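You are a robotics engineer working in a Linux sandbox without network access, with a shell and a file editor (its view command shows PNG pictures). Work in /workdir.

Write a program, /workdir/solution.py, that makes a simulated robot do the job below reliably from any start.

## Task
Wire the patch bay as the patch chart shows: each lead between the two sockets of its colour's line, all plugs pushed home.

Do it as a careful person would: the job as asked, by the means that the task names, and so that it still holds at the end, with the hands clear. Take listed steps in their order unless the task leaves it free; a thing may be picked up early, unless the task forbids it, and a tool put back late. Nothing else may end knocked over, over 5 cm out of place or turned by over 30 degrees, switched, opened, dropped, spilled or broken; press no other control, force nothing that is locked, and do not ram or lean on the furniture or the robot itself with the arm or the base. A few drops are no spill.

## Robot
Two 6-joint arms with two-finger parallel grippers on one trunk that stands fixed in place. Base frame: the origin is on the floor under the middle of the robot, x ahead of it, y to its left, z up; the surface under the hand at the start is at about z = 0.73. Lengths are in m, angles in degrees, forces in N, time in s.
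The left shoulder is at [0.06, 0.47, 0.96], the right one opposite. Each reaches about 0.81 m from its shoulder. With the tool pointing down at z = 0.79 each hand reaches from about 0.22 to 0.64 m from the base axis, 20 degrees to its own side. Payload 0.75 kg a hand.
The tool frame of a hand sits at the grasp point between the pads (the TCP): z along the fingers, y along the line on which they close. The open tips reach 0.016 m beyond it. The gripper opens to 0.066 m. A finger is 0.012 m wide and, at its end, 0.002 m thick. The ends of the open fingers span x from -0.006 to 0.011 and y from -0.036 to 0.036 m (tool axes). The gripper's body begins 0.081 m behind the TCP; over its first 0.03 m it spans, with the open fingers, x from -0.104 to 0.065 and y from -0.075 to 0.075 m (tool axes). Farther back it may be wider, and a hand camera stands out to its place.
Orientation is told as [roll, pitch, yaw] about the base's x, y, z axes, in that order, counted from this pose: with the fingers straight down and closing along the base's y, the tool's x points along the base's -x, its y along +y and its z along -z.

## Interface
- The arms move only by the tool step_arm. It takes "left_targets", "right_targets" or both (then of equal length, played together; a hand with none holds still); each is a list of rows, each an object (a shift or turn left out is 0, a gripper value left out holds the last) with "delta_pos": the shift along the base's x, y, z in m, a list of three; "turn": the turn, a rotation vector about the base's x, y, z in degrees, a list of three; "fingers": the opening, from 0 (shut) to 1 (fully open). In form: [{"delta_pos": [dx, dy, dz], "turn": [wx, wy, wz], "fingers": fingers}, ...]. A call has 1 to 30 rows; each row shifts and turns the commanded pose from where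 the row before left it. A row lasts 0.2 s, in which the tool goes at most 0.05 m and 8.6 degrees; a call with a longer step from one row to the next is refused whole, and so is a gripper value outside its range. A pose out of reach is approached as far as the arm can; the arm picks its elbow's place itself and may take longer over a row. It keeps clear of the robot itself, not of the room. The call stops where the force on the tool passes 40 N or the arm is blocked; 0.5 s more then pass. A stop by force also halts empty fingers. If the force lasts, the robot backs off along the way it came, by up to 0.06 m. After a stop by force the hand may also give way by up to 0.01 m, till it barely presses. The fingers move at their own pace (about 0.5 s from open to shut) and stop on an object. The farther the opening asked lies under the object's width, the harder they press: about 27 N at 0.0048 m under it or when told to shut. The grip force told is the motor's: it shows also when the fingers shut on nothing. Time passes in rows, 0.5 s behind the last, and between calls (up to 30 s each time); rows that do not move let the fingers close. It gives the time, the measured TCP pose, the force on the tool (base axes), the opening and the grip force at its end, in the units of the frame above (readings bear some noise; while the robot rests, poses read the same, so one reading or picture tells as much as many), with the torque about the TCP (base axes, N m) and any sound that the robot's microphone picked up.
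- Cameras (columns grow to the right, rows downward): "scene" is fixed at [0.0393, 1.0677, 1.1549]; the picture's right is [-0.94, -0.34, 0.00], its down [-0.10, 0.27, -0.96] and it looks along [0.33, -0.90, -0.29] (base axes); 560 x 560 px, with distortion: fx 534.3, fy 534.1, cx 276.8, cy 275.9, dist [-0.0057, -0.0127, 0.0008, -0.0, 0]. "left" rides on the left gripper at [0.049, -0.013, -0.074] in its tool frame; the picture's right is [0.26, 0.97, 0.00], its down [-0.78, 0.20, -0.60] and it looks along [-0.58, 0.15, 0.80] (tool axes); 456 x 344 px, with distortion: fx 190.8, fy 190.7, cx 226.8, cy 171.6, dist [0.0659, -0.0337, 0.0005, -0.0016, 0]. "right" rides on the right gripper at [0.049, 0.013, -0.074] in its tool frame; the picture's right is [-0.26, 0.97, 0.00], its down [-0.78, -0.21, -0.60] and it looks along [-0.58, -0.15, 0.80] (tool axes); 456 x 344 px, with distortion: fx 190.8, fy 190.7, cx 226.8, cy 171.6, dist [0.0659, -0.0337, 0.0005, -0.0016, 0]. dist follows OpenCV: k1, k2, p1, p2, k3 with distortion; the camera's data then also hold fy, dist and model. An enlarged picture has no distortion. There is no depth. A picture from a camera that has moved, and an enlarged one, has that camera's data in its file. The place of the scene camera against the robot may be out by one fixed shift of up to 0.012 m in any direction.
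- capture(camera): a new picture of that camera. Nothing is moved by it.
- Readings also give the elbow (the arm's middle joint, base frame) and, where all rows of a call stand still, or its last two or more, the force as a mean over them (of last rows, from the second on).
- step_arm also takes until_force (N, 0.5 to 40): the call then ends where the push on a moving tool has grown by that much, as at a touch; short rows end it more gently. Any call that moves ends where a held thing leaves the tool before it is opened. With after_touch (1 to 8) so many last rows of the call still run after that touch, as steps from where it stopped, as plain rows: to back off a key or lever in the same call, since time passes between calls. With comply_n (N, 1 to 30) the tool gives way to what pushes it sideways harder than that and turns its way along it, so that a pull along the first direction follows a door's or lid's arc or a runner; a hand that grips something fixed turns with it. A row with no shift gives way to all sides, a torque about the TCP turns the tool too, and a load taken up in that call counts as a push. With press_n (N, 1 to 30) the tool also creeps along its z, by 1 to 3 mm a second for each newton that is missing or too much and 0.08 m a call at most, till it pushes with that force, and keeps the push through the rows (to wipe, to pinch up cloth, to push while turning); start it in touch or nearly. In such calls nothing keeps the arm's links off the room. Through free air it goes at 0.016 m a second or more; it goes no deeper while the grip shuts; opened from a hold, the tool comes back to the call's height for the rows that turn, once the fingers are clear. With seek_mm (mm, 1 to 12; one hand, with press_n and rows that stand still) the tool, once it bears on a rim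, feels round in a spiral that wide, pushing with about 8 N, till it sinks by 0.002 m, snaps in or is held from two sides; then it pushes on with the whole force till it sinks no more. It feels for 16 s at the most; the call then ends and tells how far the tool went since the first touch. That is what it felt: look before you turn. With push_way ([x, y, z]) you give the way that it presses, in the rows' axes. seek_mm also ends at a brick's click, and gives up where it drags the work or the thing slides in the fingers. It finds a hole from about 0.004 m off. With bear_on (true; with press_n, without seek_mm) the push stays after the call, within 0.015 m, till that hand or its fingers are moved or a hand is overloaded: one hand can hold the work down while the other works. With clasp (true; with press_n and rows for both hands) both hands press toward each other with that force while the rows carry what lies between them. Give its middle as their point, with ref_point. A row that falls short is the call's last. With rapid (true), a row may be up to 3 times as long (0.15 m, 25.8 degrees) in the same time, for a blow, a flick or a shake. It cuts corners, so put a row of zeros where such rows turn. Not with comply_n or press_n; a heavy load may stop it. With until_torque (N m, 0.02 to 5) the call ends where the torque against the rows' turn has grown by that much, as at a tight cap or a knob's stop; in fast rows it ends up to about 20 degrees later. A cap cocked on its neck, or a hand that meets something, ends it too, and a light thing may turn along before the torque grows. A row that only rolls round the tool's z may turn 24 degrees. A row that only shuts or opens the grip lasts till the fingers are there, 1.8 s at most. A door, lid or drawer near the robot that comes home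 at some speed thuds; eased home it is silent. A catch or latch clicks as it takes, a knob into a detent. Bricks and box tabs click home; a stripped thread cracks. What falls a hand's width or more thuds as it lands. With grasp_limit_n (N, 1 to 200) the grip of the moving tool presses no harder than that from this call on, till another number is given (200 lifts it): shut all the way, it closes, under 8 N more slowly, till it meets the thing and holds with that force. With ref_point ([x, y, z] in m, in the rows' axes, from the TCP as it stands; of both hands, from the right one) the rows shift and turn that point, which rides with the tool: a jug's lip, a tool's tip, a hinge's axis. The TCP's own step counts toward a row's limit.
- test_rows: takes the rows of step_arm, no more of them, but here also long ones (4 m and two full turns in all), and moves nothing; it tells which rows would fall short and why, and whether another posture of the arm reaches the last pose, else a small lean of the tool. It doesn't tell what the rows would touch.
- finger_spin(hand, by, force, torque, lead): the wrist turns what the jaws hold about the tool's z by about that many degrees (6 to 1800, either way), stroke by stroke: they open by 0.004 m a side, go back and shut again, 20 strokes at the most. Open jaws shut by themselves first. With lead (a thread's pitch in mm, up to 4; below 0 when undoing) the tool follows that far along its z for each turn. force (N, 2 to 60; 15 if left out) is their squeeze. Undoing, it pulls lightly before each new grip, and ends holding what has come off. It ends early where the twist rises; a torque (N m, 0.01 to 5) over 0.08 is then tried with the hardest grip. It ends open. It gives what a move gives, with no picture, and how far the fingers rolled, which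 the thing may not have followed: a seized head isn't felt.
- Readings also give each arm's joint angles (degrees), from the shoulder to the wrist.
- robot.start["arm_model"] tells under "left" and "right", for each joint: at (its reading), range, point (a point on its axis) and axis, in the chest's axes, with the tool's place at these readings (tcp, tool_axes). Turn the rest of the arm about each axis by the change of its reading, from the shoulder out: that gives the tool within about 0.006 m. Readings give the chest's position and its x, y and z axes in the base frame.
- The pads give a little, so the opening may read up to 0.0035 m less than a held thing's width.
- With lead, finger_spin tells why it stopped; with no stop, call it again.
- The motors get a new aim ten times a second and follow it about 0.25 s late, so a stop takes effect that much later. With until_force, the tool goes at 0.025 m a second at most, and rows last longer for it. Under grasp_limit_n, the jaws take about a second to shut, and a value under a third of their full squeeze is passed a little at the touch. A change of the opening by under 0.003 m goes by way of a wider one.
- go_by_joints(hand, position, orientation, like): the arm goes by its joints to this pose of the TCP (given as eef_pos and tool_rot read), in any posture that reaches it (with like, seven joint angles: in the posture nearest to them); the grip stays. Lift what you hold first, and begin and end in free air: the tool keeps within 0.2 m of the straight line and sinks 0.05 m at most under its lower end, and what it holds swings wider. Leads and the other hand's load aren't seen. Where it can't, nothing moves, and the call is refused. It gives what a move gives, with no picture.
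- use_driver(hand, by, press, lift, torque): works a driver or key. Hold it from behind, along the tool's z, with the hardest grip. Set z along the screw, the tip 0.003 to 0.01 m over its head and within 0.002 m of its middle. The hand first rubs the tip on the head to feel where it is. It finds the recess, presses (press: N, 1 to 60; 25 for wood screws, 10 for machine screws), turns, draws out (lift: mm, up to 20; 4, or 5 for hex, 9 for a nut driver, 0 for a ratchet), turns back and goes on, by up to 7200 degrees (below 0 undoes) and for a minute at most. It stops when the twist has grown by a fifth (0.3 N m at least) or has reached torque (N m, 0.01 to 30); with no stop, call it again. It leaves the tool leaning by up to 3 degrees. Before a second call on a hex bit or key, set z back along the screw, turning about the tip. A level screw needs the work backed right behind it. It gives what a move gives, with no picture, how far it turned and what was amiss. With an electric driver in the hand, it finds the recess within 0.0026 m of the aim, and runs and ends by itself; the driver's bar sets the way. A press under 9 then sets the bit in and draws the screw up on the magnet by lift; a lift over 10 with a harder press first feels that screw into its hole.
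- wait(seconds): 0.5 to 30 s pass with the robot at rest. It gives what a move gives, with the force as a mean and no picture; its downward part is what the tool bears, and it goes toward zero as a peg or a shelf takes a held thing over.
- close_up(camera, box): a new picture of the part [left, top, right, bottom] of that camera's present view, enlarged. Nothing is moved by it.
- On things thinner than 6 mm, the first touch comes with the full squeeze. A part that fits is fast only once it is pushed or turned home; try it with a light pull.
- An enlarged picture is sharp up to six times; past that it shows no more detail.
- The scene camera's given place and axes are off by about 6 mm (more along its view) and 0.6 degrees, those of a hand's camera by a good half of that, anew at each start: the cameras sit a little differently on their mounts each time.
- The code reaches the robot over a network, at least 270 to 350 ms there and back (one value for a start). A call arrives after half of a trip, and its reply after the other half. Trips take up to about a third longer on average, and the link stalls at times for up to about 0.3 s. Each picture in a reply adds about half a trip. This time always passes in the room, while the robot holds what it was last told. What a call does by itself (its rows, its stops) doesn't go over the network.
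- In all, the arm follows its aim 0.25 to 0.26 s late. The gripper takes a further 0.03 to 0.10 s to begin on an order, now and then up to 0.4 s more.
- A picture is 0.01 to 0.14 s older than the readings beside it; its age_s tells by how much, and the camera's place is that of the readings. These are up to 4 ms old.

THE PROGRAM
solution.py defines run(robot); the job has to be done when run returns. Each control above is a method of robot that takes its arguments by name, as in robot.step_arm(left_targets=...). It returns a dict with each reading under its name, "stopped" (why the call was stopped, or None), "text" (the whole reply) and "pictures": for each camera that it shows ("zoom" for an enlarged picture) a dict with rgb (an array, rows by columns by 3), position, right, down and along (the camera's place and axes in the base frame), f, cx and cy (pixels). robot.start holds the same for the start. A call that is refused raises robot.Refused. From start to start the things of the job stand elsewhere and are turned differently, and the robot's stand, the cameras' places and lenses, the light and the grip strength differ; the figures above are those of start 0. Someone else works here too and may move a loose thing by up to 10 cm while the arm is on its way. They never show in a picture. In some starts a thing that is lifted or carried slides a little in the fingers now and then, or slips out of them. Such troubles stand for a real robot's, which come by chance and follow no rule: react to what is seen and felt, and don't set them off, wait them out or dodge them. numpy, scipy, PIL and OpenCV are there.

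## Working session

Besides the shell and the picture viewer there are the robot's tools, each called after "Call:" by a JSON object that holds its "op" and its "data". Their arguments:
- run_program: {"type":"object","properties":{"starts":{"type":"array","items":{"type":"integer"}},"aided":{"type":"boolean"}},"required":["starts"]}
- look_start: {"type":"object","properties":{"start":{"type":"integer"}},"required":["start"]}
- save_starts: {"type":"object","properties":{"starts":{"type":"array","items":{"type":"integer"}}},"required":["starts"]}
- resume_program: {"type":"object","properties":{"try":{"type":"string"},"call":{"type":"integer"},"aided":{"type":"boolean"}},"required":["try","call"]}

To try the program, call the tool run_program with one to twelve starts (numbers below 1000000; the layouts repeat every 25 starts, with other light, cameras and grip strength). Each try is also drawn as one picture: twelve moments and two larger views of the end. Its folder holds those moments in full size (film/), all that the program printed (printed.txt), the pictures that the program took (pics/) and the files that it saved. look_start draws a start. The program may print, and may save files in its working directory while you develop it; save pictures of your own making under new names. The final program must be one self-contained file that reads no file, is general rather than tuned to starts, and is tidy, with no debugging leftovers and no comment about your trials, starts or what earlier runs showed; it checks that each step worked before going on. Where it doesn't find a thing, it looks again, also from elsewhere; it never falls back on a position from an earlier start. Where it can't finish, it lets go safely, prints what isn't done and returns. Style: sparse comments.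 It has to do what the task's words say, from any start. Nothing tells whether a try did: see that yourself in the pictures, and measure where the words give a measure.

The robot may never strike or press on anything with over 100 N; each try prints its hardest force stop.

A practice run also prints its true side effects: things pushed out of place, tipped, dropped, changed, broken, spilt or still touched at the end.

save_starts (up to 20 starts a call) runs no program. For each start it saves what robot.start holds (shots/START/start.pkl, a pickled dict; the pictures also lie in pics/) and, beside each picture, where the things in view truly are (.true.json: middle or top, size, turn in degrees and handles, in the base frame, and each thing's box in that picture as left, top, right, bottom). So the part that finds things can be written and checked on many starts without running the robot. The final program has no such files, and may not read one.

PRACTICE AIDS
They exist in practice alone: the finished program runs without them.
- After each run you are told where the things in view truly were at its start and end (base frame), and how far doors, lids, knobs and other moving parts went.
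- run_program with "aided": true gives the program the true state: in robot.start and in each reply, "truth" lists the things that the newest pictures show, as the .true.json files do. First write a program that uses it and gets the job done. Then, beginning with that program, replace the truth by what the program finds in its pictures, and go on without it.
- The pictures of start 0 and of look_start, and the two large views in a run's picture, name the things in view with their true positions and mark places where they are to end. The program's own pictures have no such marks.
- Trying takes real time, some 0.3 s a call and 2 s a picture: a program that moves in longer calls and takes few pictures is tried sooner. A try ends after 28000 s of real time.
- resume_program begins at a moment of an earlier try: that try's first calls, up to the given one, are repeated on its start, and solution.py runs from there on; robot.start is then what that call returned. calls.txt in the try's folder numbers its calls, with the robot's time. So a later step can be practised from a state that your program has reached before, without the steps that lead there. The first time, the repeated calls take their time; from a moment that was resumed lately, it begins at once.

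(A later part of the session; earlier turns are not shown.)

View /workdir/v/a.png

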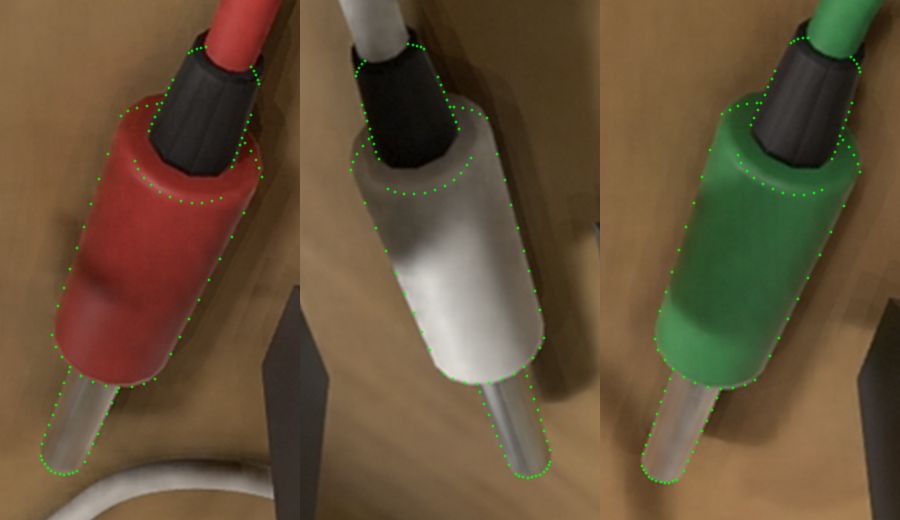

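```bash
cd /workdir && ls -la . src runs && wc -l src/* && cat mk.sh lib.py && cat src/a_arm.py
```

```text
.:
total 992
drwxr-xr-x  9 agent agent   4096 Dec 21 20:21 .
drwxr-xr-x 22 root  root    4096 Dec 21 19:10 ..
drwxr-xr-x  2 agent agent   4096 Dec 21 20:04 __pycache__
-rw-r--r--  1 agent agent    557 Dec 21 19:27 an1.py
-rw-r--r--  1 agent agent   2092 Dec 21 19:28 an2.py
-rw-r--r--  1 agent agent   3324 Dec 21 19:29 an3.py
-rw-r--r--  1 agent agent   2962 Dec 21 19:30 an4.py
-rw-r--r--  1 agent agent   1230 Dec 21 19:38 an5.py
-rw-r--r--  1 agent agent    438 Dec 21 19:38 an6.py
-rw-r--r--  1 agent agent    628 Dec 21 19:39 an7.py
-rw-r--r--  1 agent agent 247397 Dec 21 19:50 dyn.pkl
-rw-r--r--  1 agent agent 162229 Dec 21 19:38 fr.pkl
-rw-r--r--  1 agent agent   2164 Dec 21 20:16 lib.py
-rwxr-xr-x  1 agent agent    132 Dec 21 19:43 mk.sh
-rw-r--r--  1 agent agent    616 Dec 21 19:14 mont.py
drwxr-xr-x  2 agent agent   4096 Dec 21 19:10 pics
-rw-r--r--  1 agent agent    909 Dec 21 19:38 plot.py
-rw-r--r--  1 agent agent 369717 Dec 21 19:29 pnp.pkl
drwxr-xr-x 26 agent agent   4096 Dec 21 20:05 runs
drwxr-xr-x 27 agent agent   4096 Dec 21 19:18 shots
-rw-r--r--  1 agent agent  44957 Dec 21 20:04 solution.py
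drwxr-xr-x  2 agent agent   4096 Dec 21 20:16 src
drwxr-xr-x  3 agent agent   4096 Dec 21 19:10 start0
-rw-r--r--  1 agent agent    580 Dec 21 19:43 t1.py
-rw-r--r--  1 agent agent    678 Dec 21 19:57 t10.py
-rw-r--r--  1 agent agent   1453 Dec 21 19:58 t11.py
-rw-r--r--  1 agent agent    533 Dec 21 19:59 t12.py
-rw-r--r--  1 agent agent   1805 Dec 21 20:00 t13.py
-rw-r--r--  1 agent agent    901 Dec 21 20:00 t14.py
-rw-r--r--  1 agent agent   1290 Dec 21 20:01 t15.py
-rw-r--r--  1 agent agent   1160 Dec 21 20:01 t16.py
-rw-r--r--  1 agent agent    656 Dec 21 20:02 t17.py
-rw-r--r--  1 agent agent    531 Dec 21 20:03 t18.py
-rw-r--r--  1 agent agent    435 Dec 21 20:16 t19.py
-rw-r--r--  1 agent agent    396 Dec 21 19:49 t2.py
-rw-r--r--  1 agent agent   1003 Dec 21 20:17 t20.py
-rw-r--r--  1 agent agent   1757 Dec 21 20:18 t21.py
-rw-r--r--  1 agent agent   1425 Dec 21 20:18 t22.py
-rw-r--r--  1 agent agent    893 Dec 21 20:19 t23.py
-rw-r--r--  1 agent agent   1378 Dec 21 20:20 t24.py
-rw-r--r--  1 agent agent   2410 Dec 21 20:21 t25.py
-rw-r--r--  1 agent agent   1355 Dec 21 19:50 t3.py
-rw-r--r--  1 agent agent    792 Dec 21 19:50 t4.py
-rw-r--r--  1 agent agent    584 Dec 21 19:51 t5.py
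-rw-r--r--  1 agent agent    293 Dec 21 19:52 t6.py
-rw-r--r--  1 agent agent    591 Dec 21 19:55 t7.py
-rw-r--r--  1 agent agent    576 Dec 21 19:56 t8.py
-rw-r--r--  1 agent agent   1225 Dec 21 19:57 t9.py
drwxr-xr-x  2 agent agent   4096 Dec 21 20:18 v

runs:
total 104
drwxr-xr-x 26 agent agent 4096 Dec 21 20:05 .
drwxr-xr-x  9 agent agent 4096 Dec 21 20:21 ..
drwxr-xr-x  3 agent agent 4096 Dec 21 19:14 002_start1
drwxr-xr-x  4 agent agent 4096 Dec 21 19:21 004_start0
drwxr-xr-x  4 agent agent 4096 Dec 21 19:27 005_start0
drwxr-xr-x  4 agent agent 4096 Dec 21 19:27 005_start13
drwxr-xr-x  4 agent agent 4096 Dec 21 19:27 005_start4
drwxr-xr-x  4 agent agent 4096 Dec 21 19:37 006_start0
drwxr-xr-x  4 agent agent 4096 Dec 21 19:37 006_start13
drwxr-xr-x  4 agent agent 4096 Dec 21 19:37 006_start4
drwxr-xr-x  4 agent agent 4096 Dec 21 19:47 007_start1
drwxr-xr-x  4 agent agent 4096 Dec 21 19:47 007_start11
drwxr-xr-x  4 agent agent 4096 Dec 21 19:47 007_start12
drwxr-xr-x  4 agent agent 4096 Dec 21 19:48 007_start15
drwxr-xr-x  4 agent agent 4096 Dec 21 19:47 007_start18
drwxr-xr-x  4 agent agent 4096 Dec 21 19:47 007_start2
drwxr-xr-x  4 agent agent 4096 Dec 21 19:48 007_start20
drwxr-xr-x  4 agent agent 4096 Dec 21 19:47 007_start23
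drwxr-xr-x  4 agent agent 4096 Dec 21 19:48 007_start3
drwxr-xr-x  4 agent agent 4096 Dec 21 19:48 007_start5
drwxr-xr-x  4 agent agent 4096 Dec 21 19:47 007_start7
drwxr-xr-x  4 agent agent 4096 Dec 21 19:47 007_start9
drwxr-xr-x  4 agent agent 4096 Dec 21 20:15 008_start0
drwxr-xr-x  4 agent agent 4096 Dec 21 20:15 008_start2
drwxr-xr-x  4 agent agent 4096 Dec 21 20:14 008_start20
drwxr-xr-x  4 agent agent 4096 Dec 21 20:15 008_start9

src:
total 76
drwxr-xr-x 2 agent agent  4096 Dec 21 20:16 .
drwxr-xr-x 9 agent agent  4096 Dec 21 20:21 ..
-rw-r--r-- 1 agent agent 12822 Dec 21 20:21 a_arm.py
-rw-r--r-- 1 agent agent  2610 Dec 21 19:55 b_grid.py
-rw-r--r-- 1 agent agent  6621 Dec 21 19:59 c_bay.py
-rw-r--r-- 1 agent agent  8184 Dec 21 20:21 d_plugs.py
-rw-r--r-- 1 agent agent  1577 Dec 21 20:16 dev_rec.py
-rw-r--r-- 1 agent agent  3691 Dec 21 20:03 e_room.py
-rw-r--r-- 1 agent agent  2114 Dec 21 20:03 f_chart.py
-rw-r--r-- 1 agent agent  4597 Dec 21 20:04 g_job.py
-rw-r--r-- 1 agent agent  5981 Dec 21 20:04 x_exp1.py
-rw-r--r-- 1 agent agent  1828 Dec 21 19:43 x_survey.py
  326 src/a_arm.py
   56 src/b_grid.py
  136 src/c_bay.py
  169 src/d_plugs.py
   32 src/dev_rec.py
   79 src/e_room.py
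   40 src/f_chart.py
   94 src/g_job.py
   93 src/x_exp1.py
   31 src/x_survey.py
 1056 total
#!/bin/bash
cd /workdir; cat src/[a-w]_*.py src/dev_rec.py src/$1.py > solution.py; python3 -m py_compile solution.py && echo built
import pickle,cv2,numpy as np,glob,sys
np.set_printoptions(precision=4,suppress=True,linewidth=170)
def load(path):
    out=[]
    with open(path,'rb') as f:
        while True:
            try: e=pickle.load(f)
            except Exception: break
            if e[0]!='note':
                for p in e[2].get('pictures',{}).values(): p['rgb']=cv2.imdecode(np.frombuffer(p.pop('png'),'u1'),1)
            out.append(e)
    return out
def core():
    import types
    m=types.ModuleType('core'); sys.modules['core']=m
    for f in sorted(glob.glob('/workdir/src/[a-w]_*.py')): exec(compile(open(f).read(),f,'exec'),m.__dict__)
    return m
class Fake:
    def __init__(s,start): s.start=start
def views(C,path):
    """all hand views of a record, with the latest note"""
    log=load(path); rig=C.Rig(Fake(log[0][2])); out=[]; tag=None;n=0;kw={}
    for name,args,r in log[1:]:
        if name=='note': tag=args;kw=r; continue
        n+=1
        if 'left_eef_pos' in r:
            rig.state.update(r)
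            for a in rig.arms: a.update()
        if name in('capture','close_up') and args['camera']!='scene':
            a=rig.arms[args['camera']=='right']; v=C.View(a,list(r['pictures'].values())[0]); v.tag=tag; v.n=n; v.kw=kw; out.append(v)
    return rig,out
def draw(C,im,v,p,col=(255,0,255),txt=None,k=1):
    px=v.project(p.at(np.array([-0.015,0.015,0.045])))*k
    a,b,c=[tuple(np.clip(q,-9999,9999).round().astype(int).tolist()) for q in px]
    cv2.line(im,a,c,col,1,cv2.LINE_AA); cv2.circle(im,c,2,col,-1); cv2.circle(im,a,1,(0,255,255),-1); cv2.circle(im,b,1,(0,255,255),-1)
    cv2.putText(im,txt or f'{p.colour[0]}{p.score*100:.0f}',(a[0]+3,a[1]+14),0,0.4,(255,255,255),1,cv2.LINE_AA)
def replay(C,path):
    """views placed with the calibration noted in the run"""
    rig,V=views(C,path); bay=C.Bay(rig)
    for e in load(path):
        if e[0]=='note' and e[1]=='calibrated':
            for a,er,w in zip(rig.arms,e[2]['errors'],e[2]['white']): a.errors=er; a.white=w
            bay.place=e[2]['place']; break
    for v in V: v.place()
    return rig,bay,V
def bright(v,g=0.75): return (255*(v.rgb[:,:,::-1]/255.)**g).astype('u1').copy()
"""Wires a patch bay as its chart shows: lower row first, then the upper row."""
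import functools
import itertools

import cv2
import numpy as np
from scipy.optimize import least_squares
from scipy.spatial.transform import Rotation

X, Y, Z = np.eye(3)
DEG = np.pi / 180
TABLE = 0.73
OPEN = 0.066
DOWN = np.diag([-1.0, 1.0, -1.0])


class Trouble(Exception):
    """A step did not work."""


def unit(v):
    return v / np.linalg.norm(v, axis=-1, keepdims=True)


def rot(v):
    return cv2.Rodrigues(np.asarray(v, float))[0]


def rotvec(R):
    return Rotation.from_matrix(R).as_rotvec()


def pose(R, p):
    T = np.eye(4)
    T[:3, :3], T[:3, 3] = R, p
    return T


def inv(T):
    return pose(T[:3, :3].T, -T[:3, :3].T @ T[:3, 3])


def apply(T, p):
    return np.asarray(p) @ T[:3, :3].T + T[:3, 3]


def shifted(T, d):
    return pose(T[:3, :3], T[:3, 3] + d)


def aimed(yaw=0.0, pitch=0.0, roll=0.0):
    """Tool facing yaw, its fingers swung forward by pitch and to the left by roll (degrees)."""
    return rot(Z * yaw * DEG) @ rot(X * roll * DEG) @ rot(-Y * pitch * DEG) @ DOWN


def heading(v):
    return np.arctan2(v[1], v[0]) / DEG


# ---------------------------------------------------------------- arms

class Arm:
    """Kinematics of one arm, the errors of its readings, and its motion."""

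    JOINTS = [0, 1, 3, 4, 5, 6]
    PLAY = np.array([0.27, 0.58, 0.40, 0.05, 0.05, 0.03]) * DEG
    # Spread of the errors: joint zeros, bending under weight, turn and shift of the camera.
    SPREAD = np.r_[np.array([1, 0.7, 0.7, 2.5, 1.5, 2.5]) * DEG, np.array([1, 1.5, 4, 4]) * DEG,
                   [0.35 * DEG] * 3, [0.003] * 3]

    def __init__(self, rig, side):
        self.rig, self.side = rig, side
        self.sign = 1 if side == "left" else -1
        model = rig.state["arm_model"][side]
        chest = np.array(rig.state["chest position"])
        self.axes = unit(np.array(model["axis"])[self.JOINTS])
        self.points = np.array(model["point"])[self.JOINTS] + chest
        self.at = np.array(model["at"])[self.JOINTS] * DEG
        self.limits = np.array(model["range"])[self.JOINTS] * DEG
        self.home = pose(rot(rotvec(np.array(model["tool_axes"]).T)), model["tcp"] + chest)
        self.wrist = apply(inv(self.home), self.points[4])
        self.shoulder = self.points[1]
        picture = rig.state["pictures"][side]
        self.lens = {k: v for k, v in picture.items() if k != "rgb"}
        self.size = picture["rgb"].shape[1::-1]
        self.mount = inv(self.home) @ camera_pose(picture)
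        self.errors = np.zeros(len(self.SPREAD))
        self.play = np.zeros(6)
        self.white = np.full(3, 160.0)
        self.q = self.at.copy()

    def read(self, name):
        return np.array(self.rig.state[f"{self.side}_{name}"])

    def chain(self, q):
        """Joint axes, points on them and the tool's pose."""
        R, t = np.eye(3), np.zeros(3)
        axes, points = np.empty((6, 3)), np.empty((6, 3))
        for j, (a, p) in enumerate(zip(self.axes, self.points)):
            axes[j], points[j] = R @ a, R @ p + t
            R = R @ rot(a * (q[j] - self.at[j]))
            t = points[j] - R @ p
        return axes, points, pose(R, t) @ self.home

    def fk(self, q):
        return self.chain(q)[2]

    def levers(self, q):
        axes, points, T = self.chain(q)
        r = apply(T, [0, 0, -0.12]) - points
        return r[:, 0] * axes[:, 1] - r[:, 1] * axes[:, 0]

    def bend(self, levers, errors):
        return errors[:6] + np.r_[0, errors[6:10], 0] * levers

    def true(self, q):
        return self.fk(q + self.bend(self.levers(q), self.errors))

    @property
    def tool(self):
        return self.true(self.q)

    def eye(self, errors=None):
        """The camera's pose in the tool frame."""
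        e = self.errors if errors is None else errors
        return pose(self.mount[:3, :3] @ rot(e[10:13]), self.mount[:3, 3] + e[13:16])

    def ik(self, T):
        """Joint angles with the elbow up and the wrist bent down, or None."""
        w = apply(T, self.wrist) - self.shoulder
        upper, fore = self.points[2] - self.shoulder, self.points[4] - self.points[2]
        a, b, c = (np.linalg.norm(v) for v in (upper, fore, w))
        if not abs(a - b) + 0.02 < c < a + b - 1e-4:
            return None
        out = np.cross(self.axes[1], Z)
        rise = np.arctan2(w[2], np.hypot(*w[:2]))
        d1 = np.arctan2(upper[2], upper @ out) - rise - np.arccos((a * a + c * c - b * b) / (2 * a * c))
        d2 = np.arctan2(fore[2], fore @ out) - rise + np.arccos((b * b + c * c - a * a) / (2 * b * c)) - d1
        q = self.at + [(heading(w) - heading(out)) * DEG * self.axes[0][2], d1, d2, 0, 0, 0]
        q[3:5] = 0
        axes, _, straight = self.chain(q)
        ahead, side = straight[:3, 2], axes[4]
        z = T[:3, 2]
        q[4] = np.arccos(np.clip(ahead @ z, -1, 1))
        hinge = np.cross(ahead, z)
        q[3] = np.arctan2(np.cross(side, hinge) @ axes[3], side @ hinge)
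        axes, _, near = self.chain(q)
        q[5] += np.arctan2(np.cross(near[:3, 0], T[:3, 0]) @ axes[5], near[:3, 0] @ T[:3, 0])
        return self.refine((q + np.pi) % (2 * np.pi) - np.pi, T, 1)

    def refine(self, q, T, steps=3):
        for _ in range(steps):
            axes, points, now = self.chain(q)
            J = np.c_[np.cross(axes, now[:3, 3] - points), 0.2 * axes].T
            miss = np.r_[T[:3, 3] - now[:3, 3], 0.2 * rotvec(T[:3, :3] @ now[:3, :3].T)]
            q = q + np.linalg.solve(J.T @ J + 1e-7 * np.eye(6), J.T @ miss)
        return q

    def solve(self, T):
        """Joint readings at which the tool truly has this pose, or None."""
        q = self.ik(T)
        if q is None:
            return None
        return q - self.bend(self.levers(q - self.errors[:6]), self.errors)

    def margin(self, T):
        """Degrees left to the nearest joint stop or singular posture."""
        q = self.solve(T)
        if q is None:
            return -90.0
        room = np.minimum(q - self.limits[:, 0], self.limits[:, 1] - q) / DEG
        return min(room.min() - 3, (q[2] / DEG - 30) / 2, q[4] / DEG - 10, 100 - abs(q[3]) / DEG)

    def update(self):
        R = Rotation.from_euler("xyz", self.read("tool_rot"), degrees=True).as_matrix() @ DOWN
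        q = self.read("joint angles")[self.JOINTS] * DEG
        self.q = self.refine(q, pose(R, self.read("eef_pos")), 2)

    def plan(self, targets, step, turn):
        """Joint readings, row by row, along straight lines through the targets."""
        path = [self.q]
        for T in targets:
            q0, q1 = path[-1], self.solve(T)
            if q1 is None:
                raise Trouble(f"the {self.side} hand cannot reach {T[:3, 3].round(3)}")
            A, B = self.fk(q0), self.fk(q1)
            angle = max(np.linalg.norm(rotvec(B[:3, :3] @ A[:3, :3].T)), 0.7 * np.abs(q1 - q0).max()) / DEG
            n = int(max(np.linalg.norm(B[:3, 3] - A[:3, 3]) / step, angle / turn)) + 1
            for t in np.arange(1, n + 1) / n:
                q = q0 + t * (q1 - q0)
                if angle < 60:
                    R = rot(t * rotvec(B[:3, :3] @ A[:3, :3].T)) @ A[:3, :3]
                else:
                    R = self.fk(q)[:3, :3]
                line = self.ik(pose(R, A[:3, 3] + t * (B[:3, 3] - A[:3, 3])))
                good = line is not None and line[2] > 24 * DEG and np.abs(line - q).max() < 60 * DEG
                path.append(line if good else q)
        return path

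    def rows(self, path):
        """Rows that lead the joints along a path, taking up their friction play as they reverse."""
        play, rows = self.play, []
        last = self.fk(path[0] + play)
        for q0, q1 in zip(path, path[1:]):
            play = np.clip(play + 8 * (q1 - q0), -self.PLAY, self.PLAY)
            T = self.fk(q1 + play)
            shift, turn = T[:3, 3] - last[:3, 3], rotvec(T[:3, :3] @ last[:3, :3].T) / DEG
            n = int(max(np.linalg.norm(shift) / 0.049, np.linalg.norm(turn) / 8.5)) + 1
            rows += [{"delta_pos": (shift / n).tolist(), "turn": (turn / n).tolist()} for _ in range(n)]
            last = T
        return rows, play

    def send(self, rows, **options):
        for k in range(0, len(rows), 30):
            reply = self.rig.call("step_arm", **{self.side + "_targets": rows[k:k + 30]}, **options)
            if reply["stopped"]:
                break
        return reply

    def move(self, *targets, step=0.035, turn=7.5, fingers=None, **options):
        path = self.plan(targets, step, turn)
        rows, play = self.rows(path)
        if fingers is not None:
            rows[0]["fingers"] = min(fingers / OPEN, 1.0)
        reply = self.send(rows, **options)
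        self.play = np.clip(play + path[-1] - self.q, -self.PLAY, self.PLAY)
        if np.abs(path[-1] - path[0]).max() > 5 * DEG:
            self.play = play
        return reply

    def grip(self, width):
        return self.send([{"fingers": min(width / OPEN, 1.0)}])


# ---------------------------------------------------------------- pictures

def camera_pose(picture):
    R = np.array([picture["right"], picture["down"], picture["along"]]).T
    return pose(rot(rotvec(R)), picture["position"])


class View:
    """A picture of a hand camera, with the arm's posture when it was taken."""

    def __init__(self, arm, picture):
        self.arm, self.rgb, self.lens = arm, picture["rgb"], picture
        # The arm may have settled a little since its last reading.
        read = arm.fk(arm.q)
        self.q = arm.q = arm.refine(arm.q, shifted(read, picture["position"] - (read @ arm.mount)[:3, 3]), 1)
        self.opening = float(arm.read("opening"))
        self.levers = arm.levers(self.q)
        self.swing = inv(arm.fk(self.q) @ arm.mount) @ camera_pose(picture)
        self.place()

    def place(self):
        self.pose = self.arm.true(self.q) @ self.arm.eye() @ self.swing
        self.in_tool = self.arm.eye() @ pose(self.swing[:3, :3], 0)
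        self.tool = self.pose @ inv(self.in_tool)

    def shades(self):
        return shades(self)

    def soft(self):
        return cv2.GaussianBlur(np.sqrt(self.rgb.astype(np.float32) + 5), (0, 0), 0.8)

    def project(self, points, camera=None):
        return pixels(self.lens, apply(inv(self.pose if camera is None else camera), points))

    def rays(self, px):
        """Directions in the camera's frame."""
        lens = self.lens
        K = np.array([[lens["f"], 0, lens["cx"]], [0, lens.get("fy", lens["f"]), lens["cy"]], [0, 0, 1]])
        xy = cv2.undistortPoints(np.reshape(px, (-1, 1, 2)).astype(float), K, lens.get("dist"))[:, 0]
        return unit(np.c_[xy, np.ones(len(xy))])

    def inside(self, px, margin=0):
        h, w = self.rgb.shape[:2]
        return ((px >= margin) & (px <= [w - 1 - margin, h - 1 - margin])).all(-1)


def pixels(lens, c):
    z = np.maximum(c[..., 2], 1e-3)
    x, y = c[..., 0] / z, c[..., 1] / z
    if lens.get("dist") is not None:
        k1, k2, p1, p2, k3 = lens["dist"]
        r2 = np.minimum(x * x + y * y, 3.0)
        g = 1 + r2 * (k1 + r2 * (k2 + r2 * k3))
        x, y = x * g + 2 * p1 * x * y + p2 * (r2 + 2 * x * x), y * g + p1 * (r2 + 2 * y * y) + 2 * p2 * x * y
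    return np.stack([lens["f"] * x + lens["cx"], lens.get("fy", lens["f"]) * y + lens["cy"]], -1)


def sample(image, px):
    px = np.asarray(px, np.float32)
    grid = px.reshape(-1, px.shape[-2], 2)
    out = cv2.remap(image, grid[..., 0], grid[..., 1], cv2.INTER_LINEAR, borderMode=cv2.BORDER_REPLICATE)
    return out.reshape(px.shape[:-1] + image.shape[2:])


class Rig:
    """The robot and its latest readings."""

    def __init__(self, robot):
        self.robot, self.state = robot, dict(robot.start)
        self.arms = [Arm(self, "left"), Arm(self, "right")]

    def call(self, name, **arguments):
        reply = getattr(self.robot, name)(**arguments)
        if "left_eef_pos" in reply:
            self.state.update(reply)
            for arm in self.arms:
                arm.update()
        return reply

    def look(self, arm, points=None, border=8):
        """The whole view, or a close-up round these points."""
        if points is None:
            return View(arm, self.call("capture", camera=arm.side)["pictures"][arm.side])
        px = pixels(arm.lens, apply(inv(arm.tool @ arm.eye()), points))
        size = np.array(arm.size)
        low, high = np.clip(px.min(0) - border, 0, size), np.clip(px.max(0) + border, 0, size)
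        span = size * np.clip(((high - low) / size).max(), 1 / 6, 1)
        corner = np.clip((low + high - span) / 2, 0, size - span)
        box = [int(round(v)) for v in (*corner, *(corner + span))]
        return View(arm, self.call("close_up", camera=arm.side, box=box)["pictures"]["zoom"])
```

```bash
cd /workdir && cat src/b_grid.py src/c_bay.py src/d_plugs.py
```

```text
# ---------------------------------------------------------------- rows of sockets

def dark_spots(rgb, most=90):
    """Centres of the most distinct dark, round spots."""
    grey = rgb.max(2).astype(np.float32)
    grey = np.minimum(grey / (cv2.dilate(cv2.blur(grey, (3, 3)), np.ones((25, 25))) + 25), 1)
    best = np.zeros_like(grey)
    for sigma in (2.0, 2.8, 4.0, 5.6):
        soft = cv2.GaussianBlur(grey, (0, 0), sigma)
        xx, yy, xy = (cv2.Sobel(soft, cv2.CV_32F, i, j) for i, j in ((2, 0), (0, 2), (1, 1)))
        best = np.maximum(best, sigma ** 2 * ((xx + yy) / 2 - np.hypot((xx - yy) / 2, xy)))
    best = cv2.GaussianBlur(best, (0, 0), 1.0)
    v, u = np.nonzero((best == cv2.dilate(best, np.ones((7, 7)))) & (best > 0.25 * best.max()))
    order = np.argsort(-best[v, u])[:most]
    return np.c_[u, v][order].astype(float)


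def even_runs(points, least):
    """Runs of points in line whose spacing changes only as perspective changes it."""
    runs = []
    for a, p in enumerate(points):
        for b in np.argsort(np.linalg.norm(points - p, axis=1))[1:9]:
            run, step = [a, b], points[b] - p
            while np.linalg.norm(step) > 8:
                miss = (points - points[run[-1]] - step) @ np.array([step, [-step[1], step[0]]]).T / (step @ step)
                miss = np.hypot(miss[:, 0], 2 * miss[:, 1])
                if miss.min() > 0.25:
                    break
                run.append(miss.argmin())
                step = points[run[-1]] - points[run[-2]]
            if len(run) >= least:
                runs.append(run)
    return runs


def find_grids(view):
    """Patterns of two rows of eight spots, as pixels: lower row first, columns from the left."""
    spots = dark_spots(view.rgb)
    rays = view.rays(spots)
    flat = rays[:, :2] / rays[:, 2:] * view.lens["f"]
    world = rays @ view.pose[:3, :3].T
    runs = [r for r in even_runs(flat, 8) if len(r) == 8 and np.cross(world[r[0]], world[r[-1]])[2] < 0]
    model = np.array([[c, r] for r in range(2) for c in range(8)], float)
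    grids = []
    for lower, upper in itertools.permutations(runs, 2):
        if set(lower) & set(upper) or (world[upper, 2] < world[lower, 2]).any():
            continue
        H = cv2.findHomography(model, flat[lower + upper])[0]
        if H is not None:
            fitted = cv2.perspectiveTransform(model[None], H)[0]
            miss = np.linalg.norm(fitted - flat[lower + upper], axis=1).max()
            if miss < 2.5:
                grids.append((miss, spots[lower + upper]))
    return [grid for _, grid in sorted(grids, key=lambda g: g[0])]


# ---------------------------------------------------------------- the bay

SOCKETS = np.array([[0, (3.5 - column) * 0.033, (row - 0.5) * 0.040] for row in range(2) for column in range(8)])
PANEL_HEIGHT = TABLE + 0.0555


def nut_pattern(cell):
    y, z = np.abs(np.meshgrid(*[np.arange(-0.0088, 0.00881, cell)] * 2))
    pattern = np.where(np.maximum(z, z / 2 + y * 0.866) < 0.007, 0.62, 1.0)
    pattern[np.hypot(y, z) < 0.0037] = 0.15
    return cv2.GaussianBlur(pattern.astype(np.float32), (0, 0), 0.0005 / cell)


class Bay:
    """The panel's place, fitted together with both arms' errors to all sightings of its sockets.

    Its frame lies amid the sockets, with x into the panel and z up.
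    """

    JITTER = np.r_[[0.12 * DEG] * 3, [0.0003] * 3]

    def __init__(self, rig):
        self.rig, self.sightings, self.place = rig, [], None

    @property
    def pose(self):
        return pose(rot(Z * self.place[3]), self.place[:3])

    def socket(self, index):
        return apply(self.pose, SOCKETS[index])

    def recognise(self, view):
        """Takes in a view that shows all sixteen sockets; tells whether it does."""
        for grid in find_grids(view):
            rays = view.rays(grid)
            flat = rays[:, :2] / rays[:, 2:]
            _, turn, shift = cv2.solvePnP(SOCKETS, flat, np.eye(3), None, flags=cv2.SOLVEPNP_SQPNP)
            seen = pose(rot(turn), shift[:, 0])
            T = view.pose @ seen
            miss = np.abs(view.project(SOCKETS, inv(seen)) - grid).max()
            if miss < 2.5 and T[2, 2] > 0.96 and T[0, 0] > 0.7 and abs(T[2, 3] - PANEL_HEIGHT) < 0.05:
                if self.place is None:
                    self.place = np.r_[T[:3, 3], heading(T[:3, 0]) * DEG]
                blank = apply(T, SOCKETS + [0, 0.0135, 0])
                view.arm.white = np.median(sample(view.rgb, view.project(blank)), 0) + 3.0
                return self.learn(view, T @ inv(self.pose)) is not None
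        return False

    def empty_sockets(self, view, panel):
        """Numbers and pixels of the empty sockets in view."""
        cell = 0.0004
        y, z = np.meshgrid(np.arange(-0.145, 0.145, cell), np.arange(-0.045, 0.045, cell))
        px = view.project(apply(panel, np.dstack([0 * y, y, z])))
        pattern = nut_pattern(cell)
        half = len(pattern) // 2
        fit = cv2.matchTemplate(sample(view.rgb.mean(2).astype(np.float32), px), pattern, cv2.TM_CCOEFF_NORMED)
        whole = cv2.erode(view.inside(px).astype(np.uint8), np.ones_like(pattern, np.uint8))[half:-half, half:-half]
        peaks = (fit == cv2.dilate(fit, np.ones((15, 15)))) & (fit > 0.8) & (whole > 0)
        found = {}
        for v, u in np.argwhere(peaks[1:-1, 1:-1]) + 1:
            tops = [(a - c) / (2 * (a + c - 2 * b) - 1e-9) for a, b, c in (fit[v, u - 1:u + 2], fit[v - 1:v + 2, u])]
            spot = np.r_[0, [y[0, 0], z[0, 0]] + cell * (np.add([u, v], tops) + half)]
            off = np.linalg.norm(SOCKETS - spot, axis=1)
            if off.min() < 0.014 and fit[v, u] > found.get(off.argmin(), [0])[0]:
                found[off.argmin()] = fit[v, u], view.project(apply(panel, spot))
        return np.array(list(found), int), np.array([px for _, px in found.values()])

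    def linearise(self, view, index, px):
        """Misses in pixels, and their slopes along the arm's errors and the bay's place."""
        arm, points = view.arm, self.socket(index)
        view.place()
        axes, pivots, _ = arm.chain(view.q + arm.bend(view.levers, arm.errors))
        R, t = view.pose[:3, :3], view.pose[:3, 3]

        def about(axes, pivots):
            return np.cross(axes, points[:, None] - pivots)

        def along(axes):
            return np.tile(axes, (len(points), 1, 1))

        joints = about(axes, pivots)
        moves = np.concatenate([-joints, -joints[:, 1:5] * view.levers[1:5, None], -about(R.T, t),
                                -along(view.tool[:3, :3].T), along(np.eye(3)), about(Z, self.place[:3])], 1) @ R
        c, rays = (points - t) @ R, view.rays(px)
        flat = c[:, :2] / c[:, 2:]
        slopes = (moves[..., :2] - flat[:, None] * moves[..., 2:]) / c[:, None, 2:]
        f = view.lens["f"]
        return f * (rays[:, :2] / rays[:, 2:] - flat).ravel(), f * slopes.transpose(0, 2, 1).reshape(2 * len(c), -1)

    @staticmethod
    def camera_error(miss, slopes, spread):
        """The turn and shift of the camera that best explain these misses."""
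        J = slopes[:, 10:16] * spread
        return spread * np.linalg.solve(J.T @ J + 0.1 * np.eye(6), J.T @ miss)

    def learn(self, view, guess=np.eye(4)):
        """Adds a view to the fit; gives the panel's pose as that view has it, or None."""
        index, px = self.empty_sockets(view, guess @ self.pose)
        while len(index):
            miss, slopes = self.linearise(view, index, px)
            rest = miss - slopes[:, 10:16] @ self.camera_error(miss, slopes, 20 * self.JITTER)
            rest = np.hypot(rest[::2], rest[1::2])
            if rest.max() < view.lens["f"] * 0.005:
                break
            index, px = np.delete(index, rest.argmax()), np.delete(px, rest.argmax(), 0)
        if not len(index):
            return None
        view.empty = index
        self.sightings.append((view, index, px))
        self.fit()
        error = self.camera_error(*self.linearise(view, index, px), self.JITTER)
        R, t = view.pose[:3, :3], view.pose[:3, 3]
        return view.pose @ inv(pose(R @ rot(error[:3]), t + view.tool[:3, :3] @ error[3:])) @ self.pose

    def fit(self):
        left, right = self.rig.arms
        n = len(Arm.SPREAD)
        spread = np.r_[Arm.SPREAD, Arm.SPREAD, 1, 1, 0.001, 1]
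        for _ in range(6):
            now = np.r_[left.errors, right.errors, self.place]
            prior = np.r_[np.zeros(2 * n), self.place[:2], PANEL_HEIGHT, self.place[3]]
            H, g = np.diag(spread ** -2.0), (prior - now) / spread ** 2
            for view, index, px in self.sightings:
                miss, slopes = self.linearise(view, index, px)
                jitter = slopes[:, 10:16] * self.JITTER
                weighted = np.linalg.solve(jitter @ jitter.T + 0.1 * np.eye(len(miss)), slopes).T
                own = np.r_[np.arange(n) + n * (view.arm is right), 2 * n + np.arange(4)]
                H[np.ix_(own, own)] += weighted @ slopes
                g[own] += weighted @ miss
            step = np.linalg.solve(H, g)
            left.errors, right.errors, self.place = np.split(now + step, [n, 2 * n])
            if np.abs(step).max() < 3e-4:
                break
        self.cov = np.linalg.inv(H)


# ---------------------------------------------------------------- plugs

# Tints as the logarithms of red and of blue over green, with the panel as white.
TINTS = {"red": (1.1, -0.05), "orange": (0.62, -0.9), "yellow": (0.15, -1.1), "green": (-0.8, -0.55),
         "blue": (-0.55, 0.62), "purple": (0.42, 0.68), "white": (0.0, 0.0)}
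WOOD = np.array([0.26, -0.46])
# A plug's radius, and the places of its parts along it from the middle of its coloured body.
RADIUS, SHOULDER, TIP, TAIL = 0.007, 0.015, 0.045, -0.025


def ramp(value, zero, one):
    return np.clip((value - zero) / (one - zero), 0, 1).astype(np.float32)


def shades(view):
    """How surely each pixel has each lead's colour, or is black, grey or wood."""
    rgb = cv2.GaussianBlur(view.rgb.astype(np.float32) + 3, (0, 0), 0.7) / view.arm.white
    tint = np.log(rgb[..., ::2] / rgb[..., 1:2]) - WOOD
    wood = ramp(np.linalg.norm(tint, axis=2), 0.28, 0.14)
    value = rgb.max(2)
    level = np.median(value[wood > 0.5]) if wood.sum() > 500 else np.percentile(value, 70)
    value /= level
    ways = np.array(list(TINTS.values())) - WOOD
    nearest = np.argmin(np.linalg.norm(tint[:, :, None] - ways, axis=3), axis=2)
    lit = ramp(value, 0.25, 0.4)
    maps = {name: lit * (nearest == k) * ramp(tint @ way / (way @ way), 0.3, 0.7)
            for k, (name, way) in enumerate(zip(TINTS, ways))}
    maps["black"] = 1 - lit
    maps["grey"] = np.maximum(maps["white"], maps["black"])
    maps["white"] *= ramp(value, 0.65, 0.9)
    maps["wood"] = wood * lit
    return maps


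def climb(score, start, steps, rounds=4):
    """Pattern search for the best parameters; score takes many sets at once."""
    moves = np.array(list(itertools.product((0, -1, 1), repeat=len(start))))
    best, steps = np.array(start, float), np.array(steps, float)
    for _ in range(rounds):
        for _ in range(8):
            scores = score(best + moves * steps)
            best = best + moves[scores.argmax()] * steps
            if not scores.argmax():
                break
        steps /= 2
    return best, scores.max()


def plug_score(view, colour, centres, axes):
    """How well plugs with these middles and directions match the picture, from 0 to 1."""
    sight = unit(centres - view.pose[:3, 3])
    side = unit(np.cross(axes, sight))
    lean = (axes * sight).sum(1, keepdims=True)
    slant = np.abs(lean) / np.sqrt(1 - lean ** 2)

    def mean(name, along, across, bulge=0):
        s, t = (g.ravel() for g in np.meshgrid(along, across))
        s = s + bulge * np.sign(s) * slant * np.sqrt(np.maximum(RADIUS ** 2 - t ** 2, 0))
        points = centres[:, None] + s[..., None] * axes[:, None] + t[:, None] * side[:, None]
        return sample(view.shades[name], view.project(points)).mean(1)

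    length = np.linspace(-0.012, 0.012, 7)
    body = mean(colour, length, np.linspace(-0.0058, 0.0058, 5))
    beside = mean(colour, length, [-0.0082, 0.0082])
    ends = (mean(colour, [-0.0135, 0.0135], [-0.005, 0.005], 1) - mean(colour, [-0.0165, 0.0165], [-0.005, 0.005], 1))
    reach = np.linspace(0.025, 0.041, 6)
    pin = mean("grey", reach, [-0.0022, 0, 0.0022]) - 0.5 * mean("grey", reach, [-0.0042, 0.0042])
    relief = mean("black", [-0.019, -0.022], [-0.0015, 0.0015]) - mean("black", [0.019, 0.022], [-0.0015, 0.0015]) / 2
    cable = mean(colour, [-0.029, -0.033], [0]) - mean(colour, [0.029, 0.033], [0])
    return 0.5 * body - 0.3 * beside + 0.15 * ends + 0.2 * pin + 0.1 * relief + 0.05 * cable


class Plug:
    def __init__(self, colour, centre, axis, score):
        self.colour, self.centre, self.axis, self.score = colour, centre, axis, score

    def at(self, along):
        return self.centre + np.multiply.outer(along, self.axis)


def lying(params):
    x, y, yaw = params.T
    return np.c_[x, y, 0 * x + TABLE + RADIUS], np.c_[np.cos(yaw), np.sin(yaw), 0 * x]


def find_plugs(view, colour, low=(0.15, -0.55), high=(0.72, 0.55)):
    """Plugs of this colour that lie on the table within these bounds, the surest first."""
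    cell = 0.0015
    grid = np.dstack(np.broadcast_arrays(*np.ix_(*map(np.arange, low, high, (cell, cell))), TABLE + RADIUS))
    px = view.project(grid)
    cover = cv2.GaussianBlur(sample(view.shades[colour], px) * view.inside(px), (0, 0), 0.005 / cell)
    seeds = grid[(cover == cv2.dilate(cover, np.ones((7, 7)))) & (cover > 0.5) & (cover < 0.97)]

    def score(params):
        return plug_score(view, colour, *lying(params))

    plugs = []
    for seed in seeds:
        turns = np.c_[np.tile(seed[:2], (36, 1)), np.arange(36) * 10 * DEG]
        first = turns[score(turns).argmax()]
        tries = [climb(score, first + [0, 0, flip], [0.002, 0.002, 6 * DEG]) for flip in (0, np.pi)]
        best, value = max(tries, key=lambda t: t[1])
        plugs.append(Plug(colour, *(v[0] for v in lying(best[None])), value))
    return distinct([p for p in plugs if p.score > 0.45], 0.012)


def distinct(plugs, gap):
    kept = []
    for plug in sorted(plugs, key=lambda p: -p.score):
        if all(np.linalg.norm(plug.centre - p.centre) > gap for p in kept):
            kept.append(plug)
    return kept


# Edges of a plug: rims as (place, radius, +1 if it ends a part forwards), flanks as (from, to, radius, radius).
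RIMS = [(-0.024, 0.003, -1), (-0.0137, 0.0067, -1), (0.0137, 0.0067, 1), (0.0455, 0.0028, 1), (-0.014, 0.0046, 1)]
FLANKS = [(-0.012, 0.012, 0.007, 0.007), (0.024, 0.043, 0.0031, 0.0031), (-0.022, -0.016, 0.0033, 0.0043)]


def outline(plug, eye):
    """Points on the outline of a plug seen from behind, and the outline's normals across the line of sight."""
    sight = plug.centre - eye
    side = unit(np.cross(plug.axis, sight))
    near = np.cross(plug.axis, side)
    height = -sight @ near
    points, tangents = [], []
    for place, radius, end in RIMS:
        angles = (np.r_[-60:61:12] if end > 0 else np.r_[112:145:8, -144:-111:8]) * DEG
        c, s = np.cos(angles)[:, None], np.sin(angles)[:, None]
        points.append(plug.at(place) + radius * (c * near + s * side))
        tangents.append(c * side - s * near)
    for first, last, *radii in FLANKS:
        for s in (1, -1):
            radius = np.linspace(*radii, 8)[:, None]
            points.append(plug.at(np.linspace(first, last, 8)) + radius * unit(s * side + near * radius / height))
            tangents.append(np.gradient(points[-1], axis=0))
    points = np.concatenate(points)
    return points, unit(np.cross(np.concatenate(tangents), points - eye))


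def edge_offsets(view, points, normals, reach):
    """How far along the normals the picture's edges lie, and how distinct they are."""
    cell = 0.25 * np.linalg.norm(points[0] - view.pose[:3, 3]) / view.lens["f"]
    t = np.arange(-int(2 * reach / cell) - 4, int(2 * reach / cell) + 5) * cell
    line = sample(view.soft, view.project(points[:, None] + t[:, None] * normals[:, None]))
    step, t = np.linalg.norm(line[:, 8:] - line[:, :-8], axis=2), t[4:-4]
    step = cv2.blur(step, (3, 1))
    peak = (step == cv2.dilate(step, np.ones((1, 7)))) * np.sqrt(step) * np.exp(-0.5 * (t / reach) ** 2)
    best = peak.argmax(1)
    return t[best], ramp(step[np.arange(len(best)), best], 0.15, 0.8) * (np.abs(t[best]) < 1.9 * reach)


def fit_outline(view, plug, prior, weights):
    """The plug whose outline follows the picture's edges; weights tie its shift and turn to the prior plug."""
    for reach in (0.001, 0.0007, 0.0005, 0.0004, 0.0003):
        points, normals = outline(plug, view.pose[:3, 3])
        offsets, trust = edge_offsets(view, points, normals, reach)
        trust *= view.inside(view.project(points), 3)
        J = np.c_[normals, np.cross(points - plug.centre, normals)]
        back = np.r_[prior.centre - plug.centre, np.cross(plug.axis, prior.axis)]
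        step = np.zeros(6)
        for _ in range(5):
            w = trust / (1 + ((offsets - J @ step) / (0.5 * reach)) ** 2) / 0.0004 ** 2
            step = np.linalg.solve(J.T * w @ J + weights, J.T @ (w * offsets) + weights @ back)
        agreed = np.mean(trust * (np.abs(offsets - J @ step) < 0.0003))
        plug = Plug(plug.colour, plug.centre + step[:3], rot(step[3:]) @ plug.axis, agreed)
    return plug
```

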